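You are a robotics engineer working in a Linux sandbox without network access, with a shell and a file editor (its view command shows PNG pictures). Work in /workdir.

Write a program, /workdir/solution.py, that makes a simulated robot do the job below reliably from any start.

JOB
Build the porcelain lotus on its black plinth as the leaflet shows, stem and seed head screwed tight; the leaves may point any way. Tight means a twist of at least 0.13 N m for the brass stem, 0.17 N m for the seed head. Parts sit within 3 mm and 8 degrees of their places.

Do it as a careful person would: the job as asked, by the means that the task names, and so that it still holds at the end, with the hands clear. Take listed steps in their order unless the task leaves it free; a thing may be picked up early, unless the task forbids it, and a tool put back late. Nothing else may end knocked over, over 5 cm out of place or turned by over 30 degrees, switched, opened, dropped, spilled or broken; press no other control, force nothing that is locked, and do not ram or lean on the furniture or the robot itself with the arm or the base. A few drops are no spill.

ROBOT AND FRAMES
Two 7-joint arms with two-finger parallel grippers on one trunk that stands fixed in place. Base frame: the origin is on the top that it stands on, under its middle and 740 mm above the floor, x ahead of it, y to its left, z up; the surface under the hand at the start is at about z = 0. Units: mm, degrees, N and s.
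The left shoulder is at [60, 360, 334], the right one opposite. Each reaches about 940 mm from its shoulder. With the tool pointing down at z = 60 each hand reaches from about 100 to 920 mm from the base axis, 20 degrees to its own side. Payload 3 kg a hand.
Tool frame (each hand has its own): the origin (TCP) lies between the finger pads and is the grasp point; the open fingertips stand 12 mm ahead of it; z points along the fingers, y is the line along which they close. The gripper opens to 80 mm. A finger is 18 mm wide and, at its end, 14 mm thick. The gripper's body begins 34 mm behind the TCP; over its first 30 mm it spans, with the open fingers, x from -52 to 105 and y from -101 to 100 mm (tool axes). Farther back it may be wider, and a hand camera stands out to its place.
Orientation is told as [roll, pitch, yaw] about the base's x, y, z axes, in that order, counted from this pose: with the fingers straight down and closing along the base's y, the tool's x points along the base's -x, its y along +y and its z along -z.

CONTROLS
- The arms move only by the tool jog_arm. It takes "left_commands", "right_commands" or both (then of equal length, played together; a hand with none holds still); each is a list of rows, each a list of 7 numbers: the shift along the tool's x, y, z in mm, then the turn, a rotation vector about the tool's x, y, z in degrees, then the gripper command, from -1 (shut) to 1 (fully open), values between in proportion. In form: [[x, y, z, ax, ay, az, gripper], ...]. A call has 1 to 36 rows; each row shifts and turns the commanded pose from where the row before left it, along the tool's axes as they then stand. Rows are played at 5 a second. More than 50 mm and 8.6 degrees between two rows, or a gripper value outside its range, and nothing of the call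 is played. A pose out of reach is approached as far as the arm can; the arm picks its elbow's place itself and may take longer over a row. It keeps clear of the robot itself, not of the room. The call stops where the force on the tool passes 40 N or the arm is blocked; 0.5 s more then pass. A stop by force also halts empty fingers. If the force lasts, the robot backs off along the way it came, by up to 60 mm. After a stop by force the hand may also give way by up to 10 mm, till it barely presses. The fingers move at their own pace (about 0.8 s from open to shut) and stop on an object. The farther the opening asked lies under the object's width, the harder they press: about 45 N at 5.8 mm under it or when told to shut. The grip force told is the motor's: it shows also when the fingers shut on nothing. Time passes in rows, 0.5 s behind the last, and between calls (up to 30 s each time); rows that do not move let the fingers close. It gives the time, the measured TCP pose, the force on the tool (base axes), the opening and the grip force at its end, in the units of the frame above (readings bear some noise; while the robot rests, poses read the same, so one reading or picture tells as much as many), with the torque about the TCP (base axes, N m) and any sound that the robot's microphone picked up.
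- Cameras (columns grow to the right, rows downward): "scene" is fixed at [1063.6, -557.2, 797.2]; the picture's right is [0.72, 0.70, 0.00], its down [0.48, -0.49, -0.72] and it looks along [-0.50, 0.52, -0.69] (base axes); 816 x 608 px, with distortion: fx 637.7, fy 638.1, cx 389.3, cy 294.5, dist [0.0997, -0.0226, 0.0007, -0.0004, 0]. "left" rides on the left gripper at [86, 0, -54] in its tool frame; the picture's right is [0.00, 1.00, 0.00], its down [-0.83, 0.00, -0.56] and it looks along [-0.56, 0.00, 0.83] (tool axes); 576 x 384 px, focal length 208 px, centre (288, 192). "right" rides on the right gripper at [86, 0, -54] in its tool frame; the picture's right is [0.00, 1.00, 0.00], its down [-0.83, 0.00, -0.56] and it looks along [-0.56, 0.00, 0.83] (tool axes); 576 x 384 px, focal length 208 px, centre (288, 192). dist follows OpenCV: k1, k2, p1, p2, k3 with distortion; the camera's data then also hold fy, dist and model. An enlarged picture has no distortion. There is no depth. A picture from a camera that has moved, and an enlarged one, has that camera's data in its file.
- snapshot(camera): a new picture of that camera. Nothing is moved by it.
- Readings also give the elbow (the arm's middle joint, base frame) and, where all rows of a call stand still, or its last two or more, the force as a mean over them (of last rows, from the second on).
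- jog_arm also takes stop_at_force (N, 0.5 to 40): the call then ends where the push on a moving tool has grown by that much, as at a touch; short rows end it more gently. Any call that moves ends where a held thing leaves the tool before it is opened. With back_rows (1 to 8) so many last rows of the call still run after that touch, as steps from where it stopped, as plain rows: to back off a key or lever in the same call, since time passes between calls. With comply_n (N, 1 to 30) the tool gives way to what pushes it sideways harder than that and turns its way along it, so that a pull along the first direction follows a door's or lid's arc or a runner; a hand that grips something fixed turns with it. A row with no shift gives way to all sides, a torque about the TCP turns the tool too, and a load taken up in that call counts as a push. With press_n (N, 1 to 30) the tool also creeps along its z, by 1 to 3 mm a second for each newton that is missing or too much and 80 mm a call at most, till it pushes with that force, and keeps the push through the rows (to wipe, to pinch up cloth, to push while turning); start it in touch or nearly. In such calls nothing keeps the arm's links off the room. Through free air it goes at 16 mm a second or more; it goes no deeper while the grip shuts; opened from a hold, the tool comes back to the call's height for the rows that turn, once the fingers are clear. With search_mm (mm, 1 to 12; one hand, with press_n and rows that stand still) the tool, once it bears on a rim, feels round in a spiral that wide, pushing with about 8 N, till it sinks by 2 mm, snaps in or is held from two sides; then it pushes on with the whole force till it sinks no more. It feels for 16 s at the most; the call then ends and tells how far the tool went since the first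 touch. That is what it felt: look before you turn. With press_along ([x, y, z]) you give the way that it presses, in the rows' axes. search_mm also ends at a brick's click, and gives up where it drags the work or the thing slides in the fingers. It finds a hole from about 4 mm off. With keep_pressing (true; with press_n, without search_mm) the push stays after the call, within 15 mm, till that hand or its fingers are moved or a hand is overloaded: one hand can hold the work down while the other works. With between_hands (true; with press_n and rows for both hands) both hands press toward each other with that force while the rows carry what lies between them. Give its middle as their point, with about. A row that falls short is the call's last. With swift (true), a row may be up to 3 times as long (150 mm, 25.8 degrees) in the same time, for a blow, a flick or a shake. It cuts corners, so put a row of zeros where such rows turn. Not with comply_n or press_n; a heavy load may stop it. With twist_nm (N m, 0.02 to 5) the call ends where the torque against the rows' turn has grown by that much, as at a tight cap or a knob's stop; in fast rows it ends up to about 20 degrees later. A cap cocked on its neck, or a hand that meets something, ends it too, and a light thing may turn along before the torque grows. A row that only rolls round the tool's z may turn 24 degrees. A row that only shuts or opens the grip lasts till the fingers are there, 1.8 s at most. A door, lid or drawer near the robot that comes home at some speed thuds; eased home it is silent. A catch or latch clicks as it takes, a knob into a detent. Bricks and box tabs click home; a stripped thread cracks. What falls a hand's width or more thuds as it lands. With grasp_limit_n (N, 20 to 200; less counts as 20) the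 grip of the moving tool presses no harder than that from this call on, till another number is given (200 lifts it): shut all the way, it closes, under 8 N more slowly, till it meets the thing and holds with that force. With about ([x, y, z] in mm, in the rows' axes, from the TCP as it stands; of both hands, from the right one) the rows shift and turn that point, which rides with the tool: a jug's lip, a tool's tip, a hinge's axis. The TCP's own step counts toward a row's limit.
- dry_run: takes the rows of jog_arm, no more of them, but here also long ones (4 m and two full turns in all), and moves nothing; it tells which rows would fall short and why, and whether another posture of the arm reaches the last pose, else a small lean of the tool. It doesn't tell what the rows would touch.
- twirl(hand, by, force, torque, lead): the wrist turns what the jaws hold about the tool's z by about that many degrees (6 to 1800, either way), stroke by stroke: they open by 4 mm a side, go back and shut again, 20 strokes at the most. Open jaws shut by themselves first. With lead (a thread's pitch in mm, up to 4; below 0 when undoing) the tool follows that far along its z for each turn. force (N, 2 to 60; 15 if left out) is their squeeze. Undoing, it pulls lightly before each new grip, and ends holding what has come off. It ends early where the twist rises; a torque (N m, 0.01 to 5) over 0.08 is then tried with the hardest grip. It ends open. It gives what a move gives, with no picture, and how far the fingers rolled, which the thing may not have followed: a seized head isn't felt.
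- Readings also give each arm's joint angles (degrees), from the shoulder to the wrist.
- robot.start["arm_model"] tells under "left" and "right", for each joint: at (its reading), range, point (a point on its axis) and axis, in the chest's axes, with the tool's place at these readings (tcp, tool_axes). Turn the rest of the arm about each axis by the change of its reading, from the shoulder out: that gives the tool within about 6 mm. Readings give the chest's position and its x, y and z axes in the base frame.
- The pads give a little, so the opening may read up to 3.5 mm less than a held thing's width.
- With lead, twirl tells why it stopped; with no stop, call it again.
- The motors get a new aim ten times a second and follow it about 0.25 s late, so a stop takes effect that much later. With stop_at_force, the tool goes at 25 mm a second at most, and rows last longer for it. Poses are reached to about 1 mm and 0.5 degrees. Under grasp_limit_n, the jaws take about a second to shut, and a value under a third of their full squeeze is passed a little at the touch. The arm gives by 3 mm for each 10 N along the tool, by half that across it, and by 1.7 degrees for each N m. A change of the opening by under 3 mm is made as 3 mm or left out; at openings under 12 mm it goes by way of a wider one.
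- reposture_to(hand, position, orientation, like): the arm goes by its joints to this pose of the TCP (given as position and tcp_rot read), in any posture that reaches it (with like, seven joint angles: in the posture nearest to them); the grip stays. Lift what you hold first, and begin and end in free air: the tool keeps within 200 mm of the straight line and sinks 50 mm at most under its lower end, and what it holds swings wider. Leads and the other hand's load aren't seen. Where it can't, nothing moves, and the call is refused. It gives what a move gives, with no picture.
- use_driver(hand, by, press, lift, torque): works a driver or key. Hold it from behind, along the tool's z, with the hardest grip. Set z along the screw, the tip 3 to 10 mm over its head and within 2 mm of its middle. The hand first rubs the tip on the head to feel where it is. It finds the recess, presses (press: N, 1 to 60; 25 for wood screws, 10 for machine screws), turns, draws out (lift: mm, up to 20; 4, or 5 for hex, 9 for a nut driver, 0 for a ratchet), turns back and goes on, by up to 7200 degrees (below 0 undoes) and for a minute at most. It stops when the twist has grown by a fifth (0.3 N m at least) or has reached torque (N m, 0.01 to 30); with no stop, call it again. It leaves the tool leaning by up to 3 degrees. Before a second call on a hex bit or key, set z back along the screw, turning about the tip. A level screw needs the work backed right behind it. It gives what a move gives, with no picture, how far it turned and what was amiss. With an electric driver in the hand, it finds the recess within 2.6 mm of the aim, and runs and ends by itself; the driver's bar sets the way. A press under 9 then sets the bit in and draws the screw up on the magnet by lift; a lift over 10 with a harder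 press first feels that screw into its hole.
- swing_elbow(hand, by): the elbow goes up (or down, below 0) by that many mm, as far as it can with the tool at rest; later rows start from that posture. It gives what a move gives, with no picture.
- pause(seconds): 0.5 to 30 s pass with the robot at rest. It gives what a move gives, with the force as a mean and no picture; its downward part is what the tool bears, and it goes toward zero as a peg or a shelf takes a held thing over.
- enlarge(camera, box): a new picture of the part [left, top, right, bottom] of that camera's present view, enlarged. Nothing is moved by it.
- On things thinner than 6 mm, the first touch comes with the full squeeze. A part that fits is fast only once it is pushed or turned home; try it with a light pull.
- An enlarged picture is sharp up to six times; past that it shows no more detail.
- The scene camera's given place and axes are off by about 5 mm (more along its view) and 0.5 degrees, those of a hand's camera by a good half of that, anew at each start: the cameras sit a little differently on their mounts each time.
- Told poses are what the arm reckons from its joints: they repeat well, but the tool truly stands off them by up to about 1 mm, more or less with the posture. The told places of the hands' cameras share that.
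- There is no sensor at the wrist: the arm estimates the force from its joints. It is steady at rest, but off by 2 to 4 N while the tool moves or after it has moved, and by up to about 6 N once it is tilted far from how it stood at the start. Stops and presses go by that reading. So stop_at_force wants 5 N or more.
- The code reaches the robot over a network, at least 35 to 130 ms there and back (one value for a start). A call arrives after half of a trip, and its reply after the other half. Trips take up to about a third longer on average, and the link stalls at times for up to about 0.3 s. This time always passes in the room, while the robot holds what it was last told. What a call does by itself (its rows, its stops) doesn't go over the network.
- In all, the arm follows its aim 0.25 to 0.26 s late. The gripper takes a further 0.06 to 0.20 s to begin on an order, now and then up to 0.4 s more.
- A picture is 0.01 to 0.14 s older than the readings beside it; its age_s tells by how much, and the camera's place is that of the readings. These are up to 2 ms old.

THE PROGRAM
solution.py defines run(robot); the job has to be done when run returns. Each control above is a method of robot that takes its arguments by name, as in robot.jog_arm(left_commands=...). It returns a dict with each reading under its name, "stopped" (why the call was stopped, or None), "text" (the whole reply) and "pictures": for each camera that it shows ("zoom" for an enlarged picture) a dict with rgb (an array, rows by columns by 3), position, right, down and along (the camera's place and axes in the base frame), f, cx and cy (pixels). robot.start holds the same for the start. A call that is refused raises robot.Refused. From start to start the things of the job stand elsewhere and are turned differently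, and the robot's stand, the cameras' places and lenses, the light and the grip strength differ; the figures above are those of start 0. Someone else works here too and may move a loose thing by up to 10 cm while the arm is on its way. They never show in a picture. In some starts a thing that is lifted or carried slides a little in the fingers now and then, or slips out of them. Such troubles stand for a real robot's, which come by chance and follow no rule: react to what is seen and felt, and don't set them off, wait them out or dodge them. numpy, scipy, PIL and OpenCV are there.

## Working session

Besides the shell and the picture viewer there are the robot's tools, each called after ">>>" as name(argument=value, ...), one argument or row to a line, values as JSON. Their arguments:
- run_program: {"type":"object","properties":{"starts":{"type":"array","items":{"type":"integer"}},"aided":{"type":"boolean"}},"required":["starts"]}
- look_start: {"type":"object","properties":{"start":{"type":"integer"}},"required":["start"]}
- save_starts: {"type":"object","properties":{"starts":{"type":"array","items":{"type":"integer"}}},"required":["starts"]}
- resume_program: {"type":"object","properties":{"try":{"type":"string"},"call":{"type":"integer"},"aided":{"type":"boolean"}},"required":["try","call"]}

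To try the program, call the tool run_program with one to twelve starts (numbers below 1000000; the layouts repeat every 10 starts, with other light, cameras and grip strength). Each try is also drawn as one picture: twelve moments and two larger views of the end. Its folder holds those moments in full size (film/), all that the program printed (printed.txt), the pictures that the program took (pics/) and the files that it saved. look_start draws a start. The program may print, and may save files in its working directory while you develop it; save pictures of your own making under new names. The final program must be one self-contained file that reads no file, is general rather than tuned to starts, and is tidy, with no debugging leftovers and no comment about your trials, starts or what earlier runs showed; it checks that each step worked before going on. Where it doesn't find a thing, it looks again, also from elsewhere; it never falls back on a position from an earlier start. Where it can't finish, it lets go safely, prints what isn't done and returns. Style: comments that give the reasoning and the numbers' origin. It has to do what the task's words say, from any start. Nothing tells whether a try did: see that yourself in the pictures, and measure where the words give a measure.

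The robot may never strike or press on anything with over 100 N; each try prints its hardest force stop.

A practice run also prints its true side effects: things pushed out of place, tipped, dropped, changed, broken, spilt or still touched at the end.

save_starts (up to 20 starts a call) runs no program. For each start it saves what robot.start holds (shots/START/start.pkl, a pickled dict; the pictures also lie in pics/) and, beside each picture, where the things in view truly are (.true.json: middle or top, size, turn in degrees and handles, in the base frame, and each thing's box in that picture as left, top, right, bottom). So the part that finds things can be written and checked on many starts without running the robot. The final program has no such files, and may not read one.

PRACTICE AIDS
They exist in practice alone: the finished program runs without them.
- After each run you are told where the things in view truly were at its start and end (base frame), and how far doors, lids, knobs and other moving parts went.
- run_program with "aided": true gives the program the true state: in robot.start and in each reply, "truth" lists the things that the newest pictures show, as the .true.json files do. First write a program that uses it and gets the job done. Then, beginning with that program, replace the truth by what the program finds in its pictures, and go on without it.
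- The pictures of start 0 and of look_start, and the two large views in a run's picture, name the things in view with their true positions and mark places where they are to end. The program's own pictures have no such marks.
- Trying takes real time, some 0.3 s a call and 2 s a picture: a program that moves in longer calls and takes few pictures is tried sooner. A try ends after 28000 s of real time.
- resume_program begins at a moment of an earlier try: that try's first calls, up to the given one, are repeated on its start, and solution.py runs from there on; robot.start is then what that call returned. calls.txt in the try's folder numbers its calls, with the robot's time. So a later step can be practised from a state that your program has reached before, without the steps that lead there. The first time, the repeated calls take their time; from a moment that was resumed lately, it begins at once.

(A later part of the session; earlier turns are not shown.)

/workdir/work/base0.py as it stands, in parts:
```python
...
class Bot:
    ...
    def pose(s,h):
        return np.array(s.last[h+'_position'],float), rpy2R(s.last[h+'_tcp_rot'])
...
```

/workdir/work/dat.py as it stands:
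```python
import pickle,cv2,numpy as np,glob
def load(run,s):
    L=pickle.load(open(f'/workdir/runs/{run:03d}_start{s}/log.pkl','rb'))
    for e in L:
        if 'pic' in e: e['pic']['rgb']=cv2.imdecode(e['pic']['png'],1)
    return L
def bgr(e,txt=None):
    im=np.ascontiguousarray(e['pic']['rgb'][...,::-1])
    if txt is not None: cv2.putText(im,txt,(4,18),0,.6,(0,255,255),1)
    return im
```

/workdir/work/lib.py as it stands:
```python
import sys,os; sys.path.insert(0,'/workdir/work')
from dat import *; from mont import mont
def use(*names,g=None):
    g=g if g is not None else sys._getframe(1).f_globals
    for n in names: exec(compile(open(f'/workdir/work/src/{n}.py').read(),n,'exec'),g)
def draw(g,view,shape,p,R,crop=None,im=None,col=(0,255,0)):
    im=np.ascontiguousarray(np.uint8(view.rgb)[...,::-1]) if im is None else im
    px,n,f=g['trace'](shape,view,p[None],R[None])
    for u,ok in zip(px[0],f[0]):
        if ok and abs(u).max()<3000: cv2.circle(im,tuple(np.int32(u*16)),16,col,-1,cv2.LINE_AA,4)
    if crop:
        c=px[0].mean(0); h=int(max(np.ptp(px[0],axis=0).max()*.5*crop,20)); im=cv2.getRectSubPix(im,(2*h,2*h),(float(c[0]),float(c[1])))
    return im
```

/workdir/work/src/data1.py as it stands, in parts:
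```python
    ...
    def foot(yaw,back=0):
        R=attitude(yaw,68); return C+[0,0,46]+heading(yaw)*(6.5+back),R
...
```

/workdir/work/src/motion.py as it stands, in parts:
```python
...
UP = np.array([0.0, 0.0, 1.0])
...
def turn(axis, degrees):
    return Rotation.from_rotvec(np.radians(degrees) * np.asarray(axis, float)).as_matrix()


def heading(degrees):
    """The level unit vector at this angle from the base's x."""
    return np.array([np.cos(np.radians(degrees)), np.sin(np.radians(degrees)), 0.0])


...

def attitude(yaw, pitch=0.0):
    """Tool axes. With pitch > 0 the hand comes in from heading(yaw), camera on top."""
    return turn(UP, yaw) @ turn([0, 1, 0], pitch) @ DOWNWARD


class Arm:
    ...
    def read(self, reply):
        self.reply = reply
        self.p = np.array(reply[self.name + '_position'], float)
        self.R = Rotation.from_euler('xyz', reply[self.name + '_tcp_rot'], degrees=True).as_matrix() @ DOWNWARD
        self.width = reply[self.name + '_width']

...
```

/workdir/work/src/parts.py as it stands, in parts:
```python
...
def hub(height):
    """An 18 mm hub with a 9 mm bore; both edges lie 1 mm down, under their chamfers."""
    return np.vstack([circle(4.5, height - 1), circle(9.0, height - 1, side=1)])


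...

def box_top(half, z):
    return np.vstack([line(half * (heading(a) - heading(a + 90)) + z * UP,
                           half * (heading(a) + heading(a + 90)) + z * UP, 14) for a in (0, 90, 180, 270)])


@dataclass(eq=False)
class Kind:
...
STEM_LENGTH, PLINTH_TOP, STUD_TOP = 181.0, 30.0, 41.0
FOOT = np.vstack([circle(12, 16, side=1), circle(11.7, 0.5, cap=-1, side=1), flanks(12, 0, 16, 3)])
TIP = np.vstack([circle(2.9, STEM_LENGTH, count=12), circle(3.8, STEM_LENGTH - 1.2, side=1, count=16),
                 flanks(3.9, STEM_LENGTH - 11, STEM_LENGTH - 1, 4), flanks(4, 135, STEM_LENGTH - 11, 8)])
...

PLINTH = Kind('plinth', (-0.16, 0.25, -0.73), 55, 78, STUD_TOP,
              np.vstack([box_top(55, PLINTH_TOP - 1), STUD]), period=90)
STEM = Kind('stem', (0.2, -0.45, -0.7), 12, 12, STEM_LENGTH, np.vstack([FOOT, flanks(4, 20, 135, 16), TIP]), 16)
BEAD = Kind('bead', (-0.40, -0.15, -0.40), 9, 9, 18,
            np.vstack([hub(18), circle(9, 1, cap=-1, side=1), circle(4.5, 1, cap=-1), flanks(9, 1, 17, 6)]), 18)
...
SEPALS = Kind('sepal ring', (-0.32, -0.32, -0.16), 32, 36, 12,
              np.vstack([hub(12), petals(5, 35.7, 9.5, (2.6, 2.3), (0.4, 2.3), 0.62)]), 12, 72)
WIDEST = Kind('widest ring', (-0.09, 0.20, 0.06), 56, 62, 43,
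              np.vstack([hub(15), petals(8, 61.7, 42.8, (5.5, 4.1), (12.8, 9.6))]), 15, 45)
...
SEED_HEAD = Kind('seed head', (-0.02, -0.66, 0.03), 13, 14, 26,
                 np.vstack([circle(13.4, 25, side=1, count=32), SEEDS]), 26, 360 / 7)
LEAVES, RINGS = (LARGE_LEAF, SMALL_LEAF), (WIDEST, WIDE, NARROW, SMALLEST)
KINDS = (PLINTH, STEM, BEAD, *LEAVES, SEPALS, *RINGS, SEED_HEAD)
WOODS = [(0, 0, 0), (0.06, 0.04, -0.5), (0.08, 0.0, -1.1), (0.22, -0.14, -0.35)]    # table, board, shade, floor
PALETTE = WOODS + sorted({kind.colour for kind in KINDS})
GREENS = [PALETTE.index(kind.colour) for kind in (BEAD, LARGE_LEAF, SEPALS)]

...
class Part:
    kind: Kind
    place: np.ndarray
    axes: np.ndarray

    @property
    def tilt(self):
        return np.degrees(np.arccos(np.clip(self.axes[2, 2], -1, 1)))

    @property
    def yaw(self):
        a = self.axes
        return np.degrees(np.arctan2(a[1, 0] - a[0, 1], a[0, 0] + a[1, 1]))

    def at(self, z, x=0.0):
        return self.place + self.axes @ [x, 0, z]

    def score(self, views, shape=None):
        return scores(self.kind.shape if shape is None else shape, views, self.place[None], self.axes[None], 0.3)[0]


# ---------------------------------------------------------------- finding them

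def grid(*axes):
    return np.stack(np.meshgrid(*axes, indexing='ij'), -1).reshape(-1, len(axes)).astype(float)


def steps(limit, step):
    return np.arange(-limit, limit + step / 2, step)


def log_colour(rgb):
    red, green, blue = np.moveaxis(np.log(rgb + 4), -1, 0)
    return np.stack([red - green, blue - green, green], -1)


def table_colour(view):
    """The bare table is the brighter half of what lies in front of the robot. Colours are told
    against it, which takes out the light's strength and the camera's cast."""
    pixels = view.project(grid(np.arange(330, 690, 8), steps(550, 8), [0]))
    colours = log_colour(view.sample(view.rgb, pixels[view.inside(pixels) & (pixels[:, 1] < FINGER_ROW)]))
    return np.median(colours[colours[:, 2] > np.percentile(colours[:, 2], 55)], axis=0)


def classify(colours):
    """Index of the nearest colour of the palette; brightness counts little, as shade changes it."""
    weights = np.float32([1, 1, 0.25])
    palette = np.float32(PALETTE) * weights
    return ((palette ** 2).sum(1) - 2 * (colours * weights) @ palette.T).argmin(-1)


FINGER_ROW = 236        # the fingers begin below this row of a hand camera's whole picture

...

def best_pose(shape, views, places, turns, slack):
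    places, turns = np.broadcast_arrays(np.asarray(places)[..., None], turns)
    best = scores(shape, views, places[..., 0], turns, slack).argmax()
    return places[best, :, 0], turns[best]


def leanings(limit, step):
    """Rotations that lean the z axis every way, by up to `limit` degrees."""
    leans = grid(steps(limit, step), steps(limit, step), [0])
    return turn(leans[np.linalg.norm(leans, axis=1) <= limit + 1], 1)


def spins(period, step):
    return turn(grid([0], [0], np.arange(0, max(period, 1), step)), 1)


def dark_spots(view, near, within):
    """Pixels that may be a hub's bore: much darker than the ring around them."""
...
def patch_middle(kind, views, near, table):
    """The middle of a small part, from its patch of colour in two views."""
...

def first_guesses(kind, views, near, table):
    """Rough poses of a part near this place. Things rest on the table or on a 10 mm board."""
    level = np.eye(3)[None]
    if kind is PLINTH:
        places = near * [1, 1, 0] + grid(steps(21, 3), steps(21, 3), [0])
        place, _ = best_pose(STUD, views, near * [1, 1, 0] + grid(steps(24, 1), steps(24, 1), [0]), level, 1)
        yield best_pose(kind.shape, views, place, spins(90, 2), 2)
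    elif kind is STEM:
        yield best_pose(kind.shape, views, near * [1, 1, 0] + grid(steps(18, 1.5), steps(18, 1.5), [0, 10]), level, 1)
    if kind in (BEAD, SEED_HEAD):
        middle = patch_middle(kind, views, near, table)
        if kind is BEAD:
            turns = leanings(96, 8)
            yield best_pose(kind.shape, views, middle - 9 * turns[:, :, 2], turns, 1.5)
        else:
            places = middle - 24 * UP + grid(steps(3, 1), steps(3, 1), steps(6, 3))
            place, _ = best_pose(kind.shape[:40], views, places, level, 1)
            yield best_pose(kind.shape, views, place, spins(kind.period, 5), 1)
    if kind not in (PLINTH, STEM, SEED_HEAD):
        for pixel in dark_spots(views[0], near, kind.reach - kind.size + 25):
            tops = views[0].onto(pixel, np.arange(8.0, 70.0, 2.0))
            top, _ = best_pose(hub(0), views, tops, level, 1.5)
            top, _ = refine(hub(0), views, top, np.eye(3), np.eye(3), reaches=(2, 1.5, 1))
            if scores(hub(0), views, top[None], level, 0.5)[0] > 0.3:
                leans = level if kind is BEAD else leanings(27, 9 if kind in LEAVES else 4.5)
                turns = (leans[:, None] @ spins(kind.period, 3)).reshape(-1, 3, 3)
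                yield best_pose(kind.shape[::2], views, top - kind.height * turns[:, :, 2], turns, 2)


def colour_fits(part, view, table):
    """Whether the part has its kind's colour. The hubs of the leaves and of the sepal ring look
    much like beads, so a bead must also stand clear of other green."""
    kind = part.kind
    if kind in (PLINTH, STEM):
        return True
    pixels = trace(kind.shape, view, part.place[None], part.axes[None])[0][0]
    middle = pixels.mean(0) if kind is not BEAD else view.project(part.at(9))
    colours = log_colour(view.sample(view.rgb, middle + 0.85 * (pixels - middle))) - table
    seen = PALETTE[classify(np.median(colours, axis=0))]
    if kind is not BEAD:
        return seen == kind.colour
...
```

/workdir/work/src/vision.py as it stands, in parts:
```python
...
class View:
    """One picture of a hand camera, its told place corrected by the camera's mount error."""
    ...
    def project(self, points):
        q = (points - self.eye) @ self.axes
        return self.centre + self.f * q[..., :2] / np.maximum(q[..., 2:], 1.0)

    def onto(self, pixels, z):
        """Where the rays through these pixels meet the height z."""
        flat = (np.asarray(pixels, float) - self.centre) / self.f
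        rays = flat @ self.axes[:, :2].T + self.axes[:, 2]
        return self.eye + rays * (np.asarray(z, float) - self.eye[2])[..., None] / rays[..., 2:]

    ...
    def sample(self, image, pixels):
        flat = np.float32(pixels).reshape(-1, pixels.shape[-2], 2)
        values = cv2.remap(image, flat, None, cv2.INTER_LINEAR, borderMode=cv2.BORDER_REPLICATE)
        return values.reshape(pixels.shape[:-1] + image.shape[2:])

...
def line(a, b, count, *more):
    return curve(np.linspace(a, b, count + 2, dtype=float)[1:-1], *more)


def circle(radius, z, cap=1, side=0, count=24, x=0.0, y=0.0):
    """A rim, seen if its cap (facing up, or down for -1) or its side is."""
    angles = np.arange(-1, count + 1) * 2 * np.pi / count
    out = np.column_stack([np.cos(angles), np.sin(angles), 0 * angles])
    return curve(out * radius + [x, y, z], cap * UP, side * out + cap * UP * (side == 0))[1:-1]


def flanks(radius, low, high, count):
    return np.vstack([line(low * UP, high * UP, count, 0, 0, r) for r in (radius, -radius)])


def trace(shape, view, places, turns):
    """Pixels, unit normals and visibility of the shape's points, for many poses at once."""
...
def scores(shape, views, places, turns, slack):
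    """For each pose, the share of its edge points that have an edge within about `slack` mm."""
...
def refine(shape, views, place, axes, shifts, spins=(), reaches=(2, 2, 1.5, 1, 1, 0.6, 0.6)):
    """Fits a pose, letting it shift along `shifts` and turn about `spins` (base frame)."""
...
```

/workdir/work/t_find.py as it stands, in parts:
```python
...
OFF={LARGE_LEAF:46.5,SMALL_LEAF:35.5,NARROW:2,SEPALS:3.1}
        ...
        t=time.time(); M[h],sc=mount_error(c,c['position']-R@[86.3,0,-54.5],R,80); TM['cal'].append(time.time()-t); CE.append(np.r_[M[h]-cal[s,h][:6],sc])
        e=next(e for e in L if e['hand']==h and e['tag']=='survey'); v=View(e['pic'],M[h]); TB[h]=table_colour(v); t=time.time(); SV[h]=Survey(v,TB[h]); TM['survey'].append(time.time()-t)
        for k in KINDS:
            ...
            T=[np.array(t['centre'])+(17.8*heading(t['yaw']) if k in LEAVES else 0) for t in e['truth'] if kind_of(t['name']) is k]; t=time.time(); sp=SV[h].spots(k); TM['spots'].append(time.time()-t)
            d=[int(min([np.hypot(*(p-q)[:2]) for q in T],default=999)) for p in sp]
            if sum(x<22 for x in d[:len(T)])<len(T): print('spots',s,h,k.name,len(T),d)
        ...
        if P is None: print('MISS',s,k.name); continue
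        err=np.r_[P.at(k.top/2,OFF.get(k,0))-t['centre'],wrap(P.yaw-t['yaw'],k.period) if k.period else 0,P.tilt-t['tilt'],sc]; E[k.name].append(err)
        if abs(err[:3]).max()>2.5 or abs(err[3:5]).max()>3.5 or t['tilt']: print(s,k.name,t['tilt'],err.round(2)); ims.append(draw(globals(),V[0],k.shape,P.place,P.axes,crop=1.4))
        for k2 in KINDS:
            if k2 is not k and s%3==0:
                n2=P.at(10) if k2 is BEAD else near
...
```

View /workdir/work/a.png

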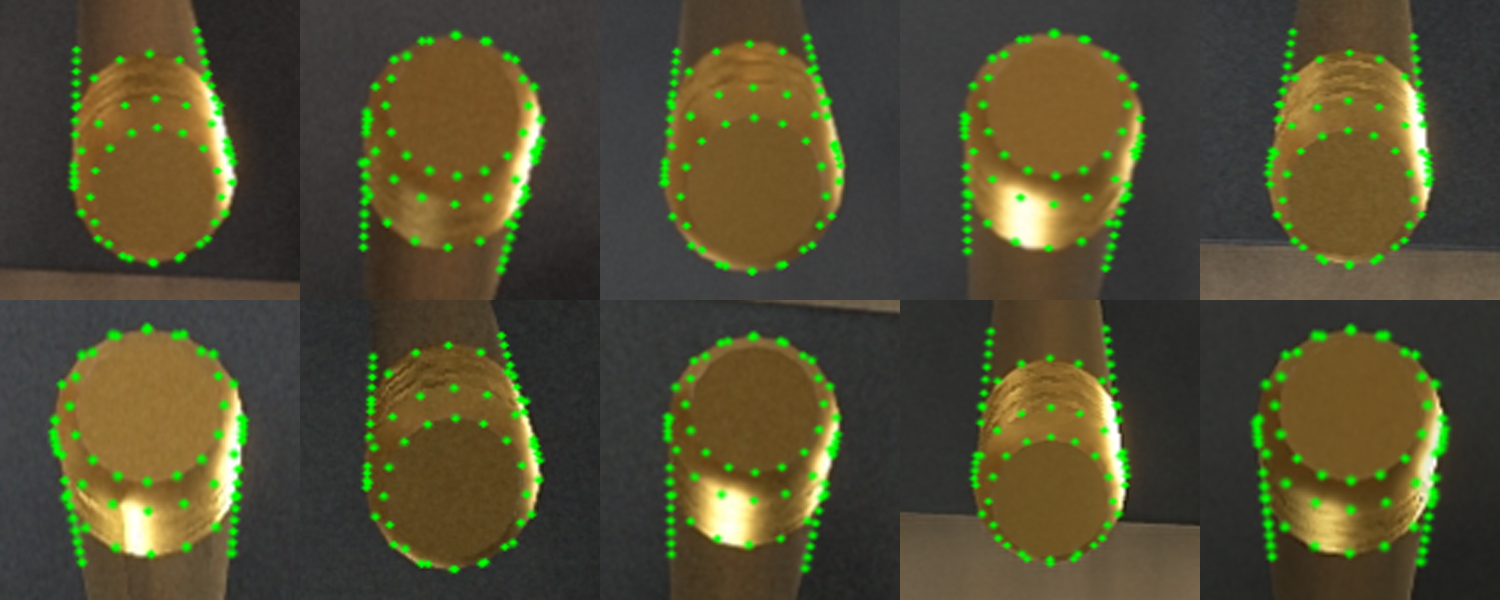

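```bash
cd /workdir/work; python3 - <<'E'
import re
s=open('src/parts.py').read()
old=s[s.index("def box_top"):s.index("@dataclass(eq=False)")]
new='''def block(half, height):
    """Top edges (1 mm down, as they are rounded) and foot edges of a square block."""
    return np.vstack([line(half * (heading(a) - heading(a + 90)) + z * UP,
                           half * (heading(a) + heading(a + 90)) + z * UP, 14, cap * UP, heading(a))
                      for a in (0, 90, 180, 270) for z, cap in ((height - 1, 1), (0.5, -1))])


def threaded_end(top, length):
    """An M8 end: its flat, the taper under it, and the thread down to where it stops."""
    return np.vstack([circle(3.3, top, count=16), circle(4.0, top - 2.5, count=16),
                      flanks(4.15, top - length + 2, top - 3, 4), circle(4.2, top - length, cap=-1, side=1, count=16)])


'''
s=s.replace(old,new)
old=s[s.index("TIP = np.vstack"):s.index("SEEDS = ")]
new='''TIP = np.vstack([threaded_end(STEM_LENGTH, 13.5), flanks(4.1, 135, STEM_LENGTH - 13, 8)])
STUD = threaded_end(STUD_TOP, STUD_TOP - PLINTH_TOP)
'''
s=s.replace(old,new)
s=s.replace('''78, STUD_TOP,
              np.vstack([box_top(55, PLINTH_TOP - 1), STUD]), period=90)''','''78, STUD_TOP, block(55, PLINTH_TOP), period=90)''')
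s=s.replace("flanks(4, 20, 135, 16), TIP]), 16)","flanks(4.1, 20, 135, 16), TIP]), 16)")
old=s[s.index("    def at(self, z"):s.index("# ---------------------------------------------------------------- finding them")]
new='''    @property
    def points(self):
        return self.place + self.kind.shape[:, :3] @ self.axes.T

    def at(self, z):
        return self.place + z * self.axes[:, 2]

    def moved(self, p, R):
        return Part(self.kind, p + R @ self.place, R @ self.axes)

    def seen_from(self, p, R):
        return self.moved(-R.T @ p, R.T)

    def score(self, views):
        return scores(self.kind.shape, views, self.place[None], self.axes[None], 0.3)[0]


'''
s=s.replace(old,new)
s=s[:s.index("FINGER_ROW = 236")]+'''FINGER_ROW = 244        # the open fingers begin below this row of a hand camera's whole picture


class Survey:
    """A whole picture, sorted by colour: where parts may lie, and what is in a hand's way."""

    def __init__(self, view):
        self.view, self.table = view, table_colour(view)
        self.labels = np.uint8(classify(log_colour(view.rgb) - self.table))
        self.labels[FINGER_ROW:] = 0
        self.leaflet = self.blank_leaflet()
        xs, ys = np.arange(120, 780, 2), view.eye[1] + steps(420, 2)
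        self.cells = grid(xs, ys, [20]).reshape(len(xs), len(ys), 3)        # at a part's mid height

    def blank_leaflet(self):
        """The leaflet is the long white patch that runs out of the picture's top. Its drawings
        would pass for parts, so it is blanked. Gives points of its foot."""
        white = cv2.morphologyEx(np.uint8(self.labels == PALETTE.index(WIDEST.colour)), cv2.MORPH_CLOSE, np.ones((3, 3)))
        for outline in cv2.findContours(white, cv2.RETR_EXTERNAL, cv2.CHAIN_APPROX_SIMPLE)[0]:
            rim = self.view.onto(outline[:, 0], 0)
            if outline[:, 0, 1].min() == 0 and np.ptp(rim[:, 1]) > 190:
                cv2.fillConvexPoly(self.labels, cv2.convexHull(outline), 0)
                return rim[rim[:, 0] > rim[:, 0].max() - 40]

    def look_up(self, image, points):
        return cv2.remap(image, np.float32(self.view.project(points)), None, cv2.INTER_NEAREST)

    def spots(self, kind):
        """Merit and place of where such a part may be: a disc of its size full of its colour,
        with little of that colour around it. The stem shows as an upright line."""
        def share(mask, inner, outer):
            r = np.hypot(*np.meshgrid(*[steps(2 * int(outer / 2), 2)] * 2))
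            kernel = np.float32((r >= inner) & (r <= outer))
            return cv2.filter2D(np.float32(mask), -1, kernel / kernel.sum())

        own = np.float32(self.labels == PALETTE.index(kind.colour))
        if kind is STEM:
            merit = share(np.mean([self.look_up(own, self.cells + UP * z) for z in range(0, 170, 12)], axis=0), 0, 2)
        else:
            like = np.float32(np.isin(self.labels, GREENS)) if kind is BEAD else own
            merit = (share(self.look_up((own + like) / 2, self.cells), 0, kind.size)
                     - share(self.look_up(like, self.cells), kind.size + 4, 1.2 * kind.size + 8))
        found = []
        while merit.max() > 0.25 and len(found) < 6:
            found.append((merit.max(), self.cells[np.unravel_index(merit.argmax(), merit.shape)]))
            merit[np.linalg.norm(self.cells - found[-1][1], axis=-1) < max(kind.size, 16)] = 0
        return found

    def crowding(self, points, target):
        """For each row of points, how deep they reach into things other than the target. A point
        can be inside a thing only if it shows on its patch of colour and lies under its top."""
        tops = cv2.medianBlur(TOPS[self.labels], 3)
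        outline = self.view.project(np.vstack([target.points, target.points * [1, 1, 0] + BOARD * UP]))
        own = cv2.fillConvexPoly(np.zeros_like(self.labels), cv2.convexHull(np.int32(outline)), 1)
        tops[cv2.dilate(own, np.ones((5, 5))) > 0] = 0
        depth = sum(weight * np.maximum(self.look_up(cv2.dilate(tops, np.ones((size, size))), points) - points[..., 2], 0)
                    for size, weight in ((3, 1.0), (11, 0.1)))      # touching counts more than coming close
        if self.leaflet is not None:                                 # it leans back at 55 degrees
            x, y, z = np.moveaxis(points, -1, 0)
            beside = np.maximum(self.leaflet[:, 1].min() - y, y - self.leaflet[:, 1].max())
            depth += (beside < 15) * np.maximum(1.45 * (self.leaflet[:, 0].max() + 15 - x) - z, 0)
        return depth.sum(-1)


'''+s[s.index("def best_pose"):]
s=s.replace('''GREENS = [PALETTE''','''BOARD = 10.0                                                                         # the boards' thickness
TOPS = np.float32([0, BOARD, 0, 0] + [max(BOARD + kind.top * (kind is not STEM) for kind in KINDS if kind.colour == colour)
                                      for colour in PALETTE[len(WOODS):]])
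GREENS = [PALETTE''')
s=s[:s.index("def first_guesses")]+'''def first_guesses(kind, views, near, table):
    """Rough poses of a loose part near this place."""
    if kind is STEM:
        places = near * [1, 1, 0] + grid(steps(18, 1.5), steps(18, 1.5), [0, BOARD, PLINTH_TOP])
        yield best_pose(kind.shape, views, places, LEVEL, 1)
    elif kind is SEED_HEAD:
        places = patch_middle(kind, views, near, table) - 24 * UP + grid(steps(3, 1), steps(3, 1), steps(6, 3))
        place, _ = best_pose(kind.shape[:40], views, places, LEVEL, 1)
        yield best_pose(kind.shape, views, place, spins(kind.period, 5), 1)
    elif kind is BEAD:
        middles = patch_middle(kind, views, near, table) * [1, 1, 0] + grid(steps(3, 1), steps(3, 1), [9, BOARD + 9])
        for turns in (LEVEL, spins(180, 7.5) @ turn([0, 1, 0], 90)):         # standing, lying
            yield best_pose(kind.shape, views, middles[:, None] - 9 * turns[:, :, 2], turns, 1)
    else:
        for pixel in dark_spots(views[0], near, kind.reach - kind.size + 25):
            top, _ = best_pose(hub(0), views, views[0].onto(pixel, np.arange(8.0, 70.0, 2.0)), LEVEL, 1.5)
            top, _ = refine(hub(0), views, top, np.eye(3), np.eye(3), reaches=(2, 1.5, 1))
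            if scores(hub(0), views, top[None], LEVEL, 0.5)[0] > 0.3:
                turns = (leanings(27, 9 if kind in LEAVES else 4.5)[:, None] @ spins(kind.period, 3)).reshape(-1, 3, 3)
                yield best_pose(kind.shape[::2], views, top - kind.height * turns[:, :, 2], turns, 2)


def colour_fits(part, view, table):
    """Whether the part has its kind's colour. The hubs of the leaves and of the sepal ring look
    much like beads, so a bead must also stand clear of other green."""
    kind = part.kind
    pixels = trace(kind.shape, view, part.place[None], part.axes[None])[0][0]
    middle = view.project(part.at(9)) if kind is BEAD else pixels.mean(0)
    colours = log_colour(view.sample(view.rgb, middle + 0.85 * (pixels - middle))) - table
    seen = PALETTE[classify(np.median(colours, axis=0))]
    if kind is not BEAD:
        return kind is STEM or seen == kind.colour
    around = part.at(9) + 20 * np.array([heading(a) for a in range(0, 360, 10)])
    green = np.isin(classify(log_colour(view.sample(view.rgb, view.project(around))) - table), GREENS)
    return seen in (BEAD.colour, SEPALS.colour) and green.mean() < 0.4


def fitted(kind, views, place, axes):
    """The part, fitted freely from this rough pose."""
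    return Part(kind, *refine(kind.shape, views, place, axes, np.eye(3), axes.T[:3 if kind.period else 2]))


def rested(part, views):
    """The fit scatters by 2 mm in height and 4 degrees in tilt. Within that, the part is taken
    to rest flat on the table or on a board."""
    lying = part.kind is BEAD and abs(part.tilt - 90) < 8
    if part.tilt > 4.5 and not lying:
        return part
    axes = righting(part.axes[:, 2], part.axes[:, 2] * [1, 1, 0] if lying else UP) @ part.axes
    place = part.at(part.kind.height) - part.kind.height * axes[:, 2]
    for z in np.array([0, BOARD, PLINTH_TOP]) + 9 * lying:
        if abs(place[2] - z) < 3.5:
            place[2] = z
    return Part(part.kind, *refine(part.kind.shape, views, place, axes, FLAT, UP if part.kind.period or lying else ()))


def recognise(kind, views, near, table):
    """Score and pose of such a part near this place, from two enlarged views."""
    parts = [rested(fitted(kind, views, *guess), views) for guess in first_guesses(kind, views, near, table)]
    found = [(part.score(views), part) for part in parts if colour_fits(part, views[0], table)]
    return max(found, key=lambda pair: pair[0], default=(0, None))
'''
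s=s.replace('''    places, turns = np.broadcast_arrays(np.asarray(places)[..., None], turns)
    best = scores(shape, views, places[..., 0], turns, slack).argmax()
    return places[best, :, 0], turns[best]''','''    """The best of these poses; places and turns are paired as numpy broadcasts them."""
    places, turns = np.broadcast_arrays(np.asarray(places)[..., None], turns)
    places, turns = places[..., 0].reshape(-1, 3), turns.reshape(-1, 3, 3)
    best = np.concatenate([scores(shape, views, places[i:i + 2000], turns[i:i + 2000], slack)
                           for i in range(0, len(places), 2000)]).argmax()
    return places[best], turns[best]''')
s=s.replace('''def grid(*axes):''','''LEVEL, FLAT = np.eye(3)[None], np.eye(3)[:2]      # the one upright pose; the two level directions


def grid(*axes):''')
open('src/parts.py','w').write(s)
s=open('src/motion.py').read()
s=s.replace('''def attitude(yaw''','''def righting(a, b):
    """The least rotation that turns direction a into direction b."""
    axis = np.cross(a, b)
    return turn(axis / (np.linalg.norm(axis) + 1e-12), np.degrees(np.arctan2(np.linalg.norm(axis), a @ b)))


def attitude(yaw''')
open('src/motion.py','w').write(s)
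s=open('t_find.py').read()
s=s.replace("SV[h]=Survey(v,TB[h])","SV[h]=Survey(v); print(s,h,'leaflet',None if SV[h].leaflet is None else (SV[h].leaflet[:,0].max().round(),SV[h].leaflet[:,1].min().round(),SV[h].leaflet[:,1].max().round()),end=';')")
s=s.replace("for p in sp]","for _,p in sp]").replace("P.at(k.top/2,OFF.get(k,0))","P.at(k.top/2)+P.axes[:,0]*OFF.get(k,0)").replace("if k2 is not k and","if k2 not in (k,PLINTH) and")
open('t_find.py','w').write(s)
E
python3 t_find.py | sed 's/np.float64//g'
```

```text
20 left leaflet ((278.0), (-213.0), (219.0));20 right leaflet ((279.0), (-199.0), (224.0));spots 20 right bead 3 [4, 3, 66, 83, 102]
20 sepal ring 0 [ 6.06  3.18 -0.    0.45  0.    0.76]
20 narrow ring 0 [ 2.58 -0.44  0.   -0.09  0.    0.84]
21 left leaflet ((274.0), (-225.0), (216.0));21 right leaflet ((273.0), (-203.0), (206.0));spots 21 right small leaf 1 [91, 4, 105, 119]
21 sepal ring 0 [ 3.25 -1.32 -0.    0.49  0.    0.75]
21 narrow ring 0 [ 2.98  3.    0.   -0.05  0.    0.79]
22 left leaflet ((286.0), (-216.0), (250.0));22 right leaflet ((286.0), (-171.0), (239.0));spots 22 right small leaf 1 [91, 2, 105, 119]
22 sepal ring 0 [ 3.75  2.36 -0.    0.28  0.    0.77]
22 narrow ring 0 [3.97 2.47 0.   0.33 0.   0.82]
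23 left leaflet ((268.0), (-221.0), (215.0));23 right leaflet ((274.0), (-205.0), (221.0));23 bead 90 [ 0.08 -2.97 -0.    0.    0.    0.49]
23 sepal ring 0 [ 1.86  3.79 -0.   -0.29  0.    0.78]
23 narrow ring 6 [ 0.36 -1.39  0.65 -0.11 -0.32  0.8 ]
24 left leaflet ((269.0), (-222.0), (227.0));24 right leaflet ((270.0), (-191.0), (226.0));24 sepal ring 0 [ 2.63  2.91  0.   -0.08  0.    0.77]
24 narrow ring 0 [ 3.18 -1.92  0.   -0.06  0.    0.8 ]
25 left leaflet ((283.0), (-235.0), (198.0));25 right leaflet ((285.0), (-218.0), (228.0));spots 25 right bead 3 [2, 1, 67, 2, 84, 181]
25 narrow ring 0 [ 4.67 -2.   -0.   -0.43  0.    0.83]
26 left leaflet ((271.0), (-171.0), (264.0));26 right leaflet ((267.0), (-155.0), (231.0));26 widest ring 21 [ 0.75 -0.32  0.7  -1.37  0.07  0.85]
27 left leaflet ((287.0), (-228.0), (200.0));27 right leaflet ((284.0), (-219.0), (227.0));27 bead 90 [-0.44 -0.2  -0.    0.    0.    0.47]
27 widest ring 9 [ 1.19 -0.03  0.74 -0.32 -1.09  0.87]
27 narrow ring 0 [ 2.37  3.34  0.   -0.44  0.    0.83]
28 left leaflet ((287.0), (-232.0), (200.0));spots 28 left seed head 1 []
28 right leaflet ((284.0), (-218.0), (224.0));spots 28 right bead 3 [2, 2, 78, 82, 8, 109]
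28 bead 90 [ 0.55  0.12 -0.    0.    0.    0.47]
28 sepal ring 0 [ 3.26 -1.52 -0.    0.03  0.    0.81]
28 narrow ring 0 [ 3.75  3.41  0.   -0.24  0.    0.8 ]
29 left leaflet ((277.0), (-226.0), (203.0));29 right leaflet ((281.0), (-215.0), (228.0));spots 29 right bead 3 [1, 3, 81, 77, 137, 113]
29 sepal ring 0 [ 1.74  2.55 -0.   -0.51  0.    0.78]
cal [ 0.06 -0.06  0.03 -0.04 -0.02  0.01  0.9 ] [0.3  0.16 0.07 0.1  0.13 0.07 0.01] 0.8819894692290217
extra plinth 1; extra widest ring 2; extra wide ring 0; extra narrow ring 1; extra smallest ring 0; extra seed head 0; extra stem 5; extra bead 3; extra large leaf 2; extra small leaf 4; extra sepal ring 0; 
stem           10 mean [ 0.03 -0.4  -0.5   0.    0.    0.64] max [1.3 1.8 0.5 0.  0. ] min sc 0.6 wrong [(0.25, 'widest ring')]
bead           30 mean [ 0.27 -0.21 -0.    0.    0.    0.71] max [1.3 3.  0.  0.  0. ] min sc 0.47 wrong [(0.78, 'stem')]
large leaf     10 mean [-0.21  0.   -0.   -0.4   0.    0.77] max [2.  1.1 0.  0.6 0. ] min sc 0.75 wrong [(0.0, 'widest ring')]
small leaf     10 mean [-0.11 -0.15 -0.   -0.44  0.    0.76] max [2.1 1.3 0.  0.6 0. ] min sc 0.75 wrong [(0.54, 'large leaf')]
sepal ring     10 mean [ 2.5   1.39 -0.    0.01  0.    0.78] max [6.1 3.8 0.  0.5 0. ] min sc 0.75 wrong [(0.0, 'widest ring')]
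widest ring    10 mean [ 0.45 -0.08 -0.26 -0.27 -0.1   0.85] max [1.2 1.1 0.7 1.4 1.1] min sc 0.81 wrong [(0.0, 'wide ring')]
wide ring      10 mean [ 0.62  0.09 -0.5  -0.04  0.    0.87] max [1.7 1.4 0.5 0.6 0. ] min sc 0.82 wrong [(0.0, 'widest ring')]
narrow ring    10 mean [ 2.78  0.33  0.07 -0.07 -0.03  0.82] max [4.7 3.4 0.7 0.4 0.3] min sc 0.79 wrong [(0.36, 'smallest ring')]
smallest ring  10 mean [ 0.57 -0.1  -0.   -0.22  0.    0.81] max [1.6 1.6 0.  0.8 0. ] min sc 0.78 wrong [(0.0, 'widest ring')]
seed head      10 mean [ 0.68  0.08  0.   -0.01  0.    0.71] max [1.8 1.3 0.  0.6 0. ] min sc 0.61 wrong [(0.0, 'widest ring')]
{'cal': 0.21, 'survey': 0.02, 'spots': 0.11, 'stem': 0.21, 'bead': 0.27, 'large leaf': 0.33, 'small leaf': 0.33, 'sepal ring': 0.25, 'widest ring': 0.29, 'wide ring': 0.31, 'narrow ring': 0.33, 'smallest ring': 0.28, 'seed head': 0.11}
```

```bash
cd /workdir/work; python3 - <<'E'
s=open('t_find.py').read()
s=s.replace("err=np.r_[P.at(k.top/2)+P.axes[:,0]*OFF.get(k,0)-t['centre']","err=np.r_[P.at(k.top/2)+heading(t['yaw'])*OFF.get(k,0)-t['centre']")
s=s.replace("or t['tilt']: print","or t['tilt']>80: print").replace("print(s,h,'leaflet'","0 and print(s,h,'leaflet'").replace("ims.append(draw(globals(),V[0],k.shape,P.place,P.axes,crop=1.4))","ims+=[draw(globals(),v,k.shape,P.place,P.axes,crop=2.4) for v in V]")
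open('t_find.py','w').write(s)
E
python3 t_find.py | grep -v spots | cut -c1-130
```

```text
23 bead 90 [ 0.08 -2.97 -0.    0.    0.    0.49]
27 bead 90 [-0.44 -0.2  -0.    0.    0.    0.47]
28 bead 90 [ 0.55  0.12 -0.    0.    0.    0.47]
cal [ 0.06 -0.06  0.03 -0.04 -0.02  0.01  0.9 ] [0.3  0.16 0.07 0.1  0.13 0.07 0.01] 0.8819894692290217
extra plinth 1; extra widest ring 2; extra wide ring 0; extra narrow ring 1; extra smallest ring 0; extra seed head 0; extra stem 
stem           10 mean [ 0.03 -0.4  -0.5   0.    0.    0.64] max [1.3 1.8 0.5 0.  0. ] min sc 0.6 wrong [(0.25, 'widest ring')]
bead           30 mean [ 0.27 -0.21 -0.    0.    0.    0.71] max [1.3 3.  0.  0.  0. ] min sc 0.47 wrong [(0.78, 'stem')]
large leaf     10 mean [ 0.12 -0.01 -0.   -0.4   0.    0.77] max [1.6 1.1 0.  0.6 0. ] min sc 0.75 wrong [(0.0, 'widest ring')]
small leaf     10 mean [ 0.16 -0.13 -0.   -0.44  0.    0.76] max [1.8 1.3 0.  0.6 0. ] min sc 0.75 wrong [(0.54, 'large leaf')]
sepal ring     10 mean [-0.15 -0.53 -0.    0.01  0.    0.78] max [1.8 1.7 0.  0.5 0. ] min sc 0.75 wrong [(0.0, 'widest ring')]
widest ring    10 mean [ 0.45 -0.08 -0.26 -0.27 -0.1   0.85] max [1.2 1.1 0.7 1.4 1.1] min sc 0.81 wrong [(0.0, 'wide ring')]
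wide ring      10 mean [ 0.62  0.09 -0.5  -0.04  0.    0.87] max [1.7 1.4 0.5 0.6 0. ] min sc 0.82 wrong [(0.0, 'widest ring')]
narrow ring    10 mean [ 0.55 -0.04  0.07 -0.07 -0.03  0.82] max [1.9 1.4 0.7 0.4 0.3] min sc 0.79 wrong [(0.36, 'smallest ring')]
smallest ring  10 mean [ 0.57 -0.1  -0.   -0.22  0.    0.81] max [1.6 1.6 0.  0.8 0. ] min sc 0.78 wrong [(0.0, 'widest ring')]
seed head      10 mean [ 0.68  0.08  0.   -0.01  0.    0.71] max [1.8 1.3 0.  0.6 0. ] min sc 0.61 wrong [(0.0, 'widest ring')]
```

View /workdir/work/a.png

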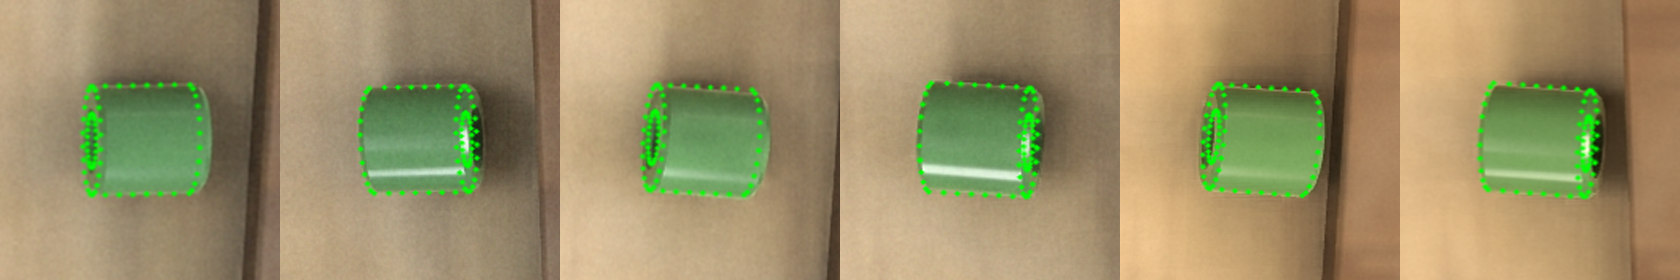

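```bash
cd /workdir/work; cat > t_bead.py <<'E'
from lib import *
use('motion','vision','parts')
np.set_printoptions(suppress=True,precision=2,linewidth=200)
cal=pickle.load(open('cal.pkl','rb'))
D=[]
for s in range(20,30):
    L=load(14,s)
    for i,e in enumerate(L):
        if e['tag']=='A stem bead':
            h=e['hand']; V=[View(x['pic'],cal[s,h][:6]) for x in L[i:i+2]]; c=(V[0].eye+V[1].eye)/2+[50,0,0]
            t=min([t for t in L[i-1]['truth'] if 'bead' in t['name']],key=lambda t:np.hypot(*(t['centre']-c)[:2]))
            sv=next(x for x in L if x['hand']==h and x['tag']=='survey')
            D.append((V,t,table_colour(View(sv['pic'],cal[s,h][:6]))))
def mk(r,z,rb=4.5,zb=1): return np.vstack([circle(rb,18-zb),circle(r,18-z,side=1),circle(r,z,cap=-1,side=1),circle(rb,zb,cap=-1),flanks(9,1,17,6)])
for name,sh in (('old',BEAD.shape),('9,.5',mk(9,.5)),('8.85,.4',mk(8.85,.4)),('8.7,.3',mk(8.7,.3)),('9,.3',mk(9,.3)),('9,.5 b',mk(9,.5,4.5,1.5)),('9,.5 b5',mk(9,.5,4.7,1.5)),('both',np.vstack([BEAD.shape,circle(8.2,18,side=1),circle(8.2,0,cap=-1,side=1)]))):
    BEAD.shape=sh; U=[];Ly=[]
    for V,t,tb in D:
        near=np.array([*t['centre'][:2],20])+[4,-5,0]
        raw=[fitted(BEAD,V,*g) for g in first_guesses(BEAD,V,near,tb)]; P=[rested(p,V) for p in raw]; k=int(t['tilt']>80)
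        (Ly if k else U).append([P[k].score(V),P[1-k].score(V),raw[k].at(9)[2]-t['centre'][2],raw[k].tilt,P[k].tilt])
    U=np.array(U); print(name,'up',U.mean(0),'min',U[:,0].min().round(2),'max',U.max(0)[1:],'lying',np.array(Ly)[:,:2].ravel(),np.array(Ly)[:,3])
E
python3 t_bead.py
```

```text
old up [0.74 0.37 1.35 0.27 0.  ] min 0.66 max [0.41 3.25 0.69 0.  ] lying [0.48 0.29 0.47 0.29 0.47 0.3 ] [93.42 92.46 90.45]
9,.5 up [0.74 0.37 1.22 0.52 0.  ] min 0.68 max [0.4  3.11 1.21 0.  ] lying [0.48 0.29 0.47 0.29 0.5  0.3 ] [91.06 92.08 88.71]
8.85,.4 up [0.74 0.37 1.22 0.41 0.  ] min 0.7 max [0.4  3.12 0.99 0.  ] lying [0.48 0.28 0.49 0.28 0.49 0.36] [92.54 91.65 93.73]
8.7,.3 up [0.74 0.36 1.24 0.54 0.  ] min 0.7 max [0.4  3.22 1.26 0.  ] lying [0.48 0.28 0.5  0.29 0.49 0.34] [91.83 90.79 93.57]
9,.3 up [0.74 0.36 1.17 0.64 0.  ] min 0.68 max [0.4  3.06 1.44 0.  ] lying [0.48 0.29 0.47 0.28 0.47 0.3 ] [91.09 90.69 93.63]
9,.5 b up [0.74 0.36 1.53 0.39 0.  ] min 0.66 max [0.42 3.45 1.04 0.  ] lying [0.43 0.29 0.47 0.29 0.52 0.3 ] [86.88 90.98 93.53]
9,.5 b5 up [0.74 0.36 1.11 0.66 0.  ] min 0.66 max [0.41 2.91 1.69 0.  ] lying [0.42 0.3  0.47 0.28 0.52 0.31] [86.77 91.86 93.47]
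both up [0.67 0.36 1.4  0.69 0.  ] min 0.62 max [0.41 3.26 2.01 0.  ] lying [0.48 0.29 0.48 0.3  0.5  0.31] [89.71 91.44 92.94]
```

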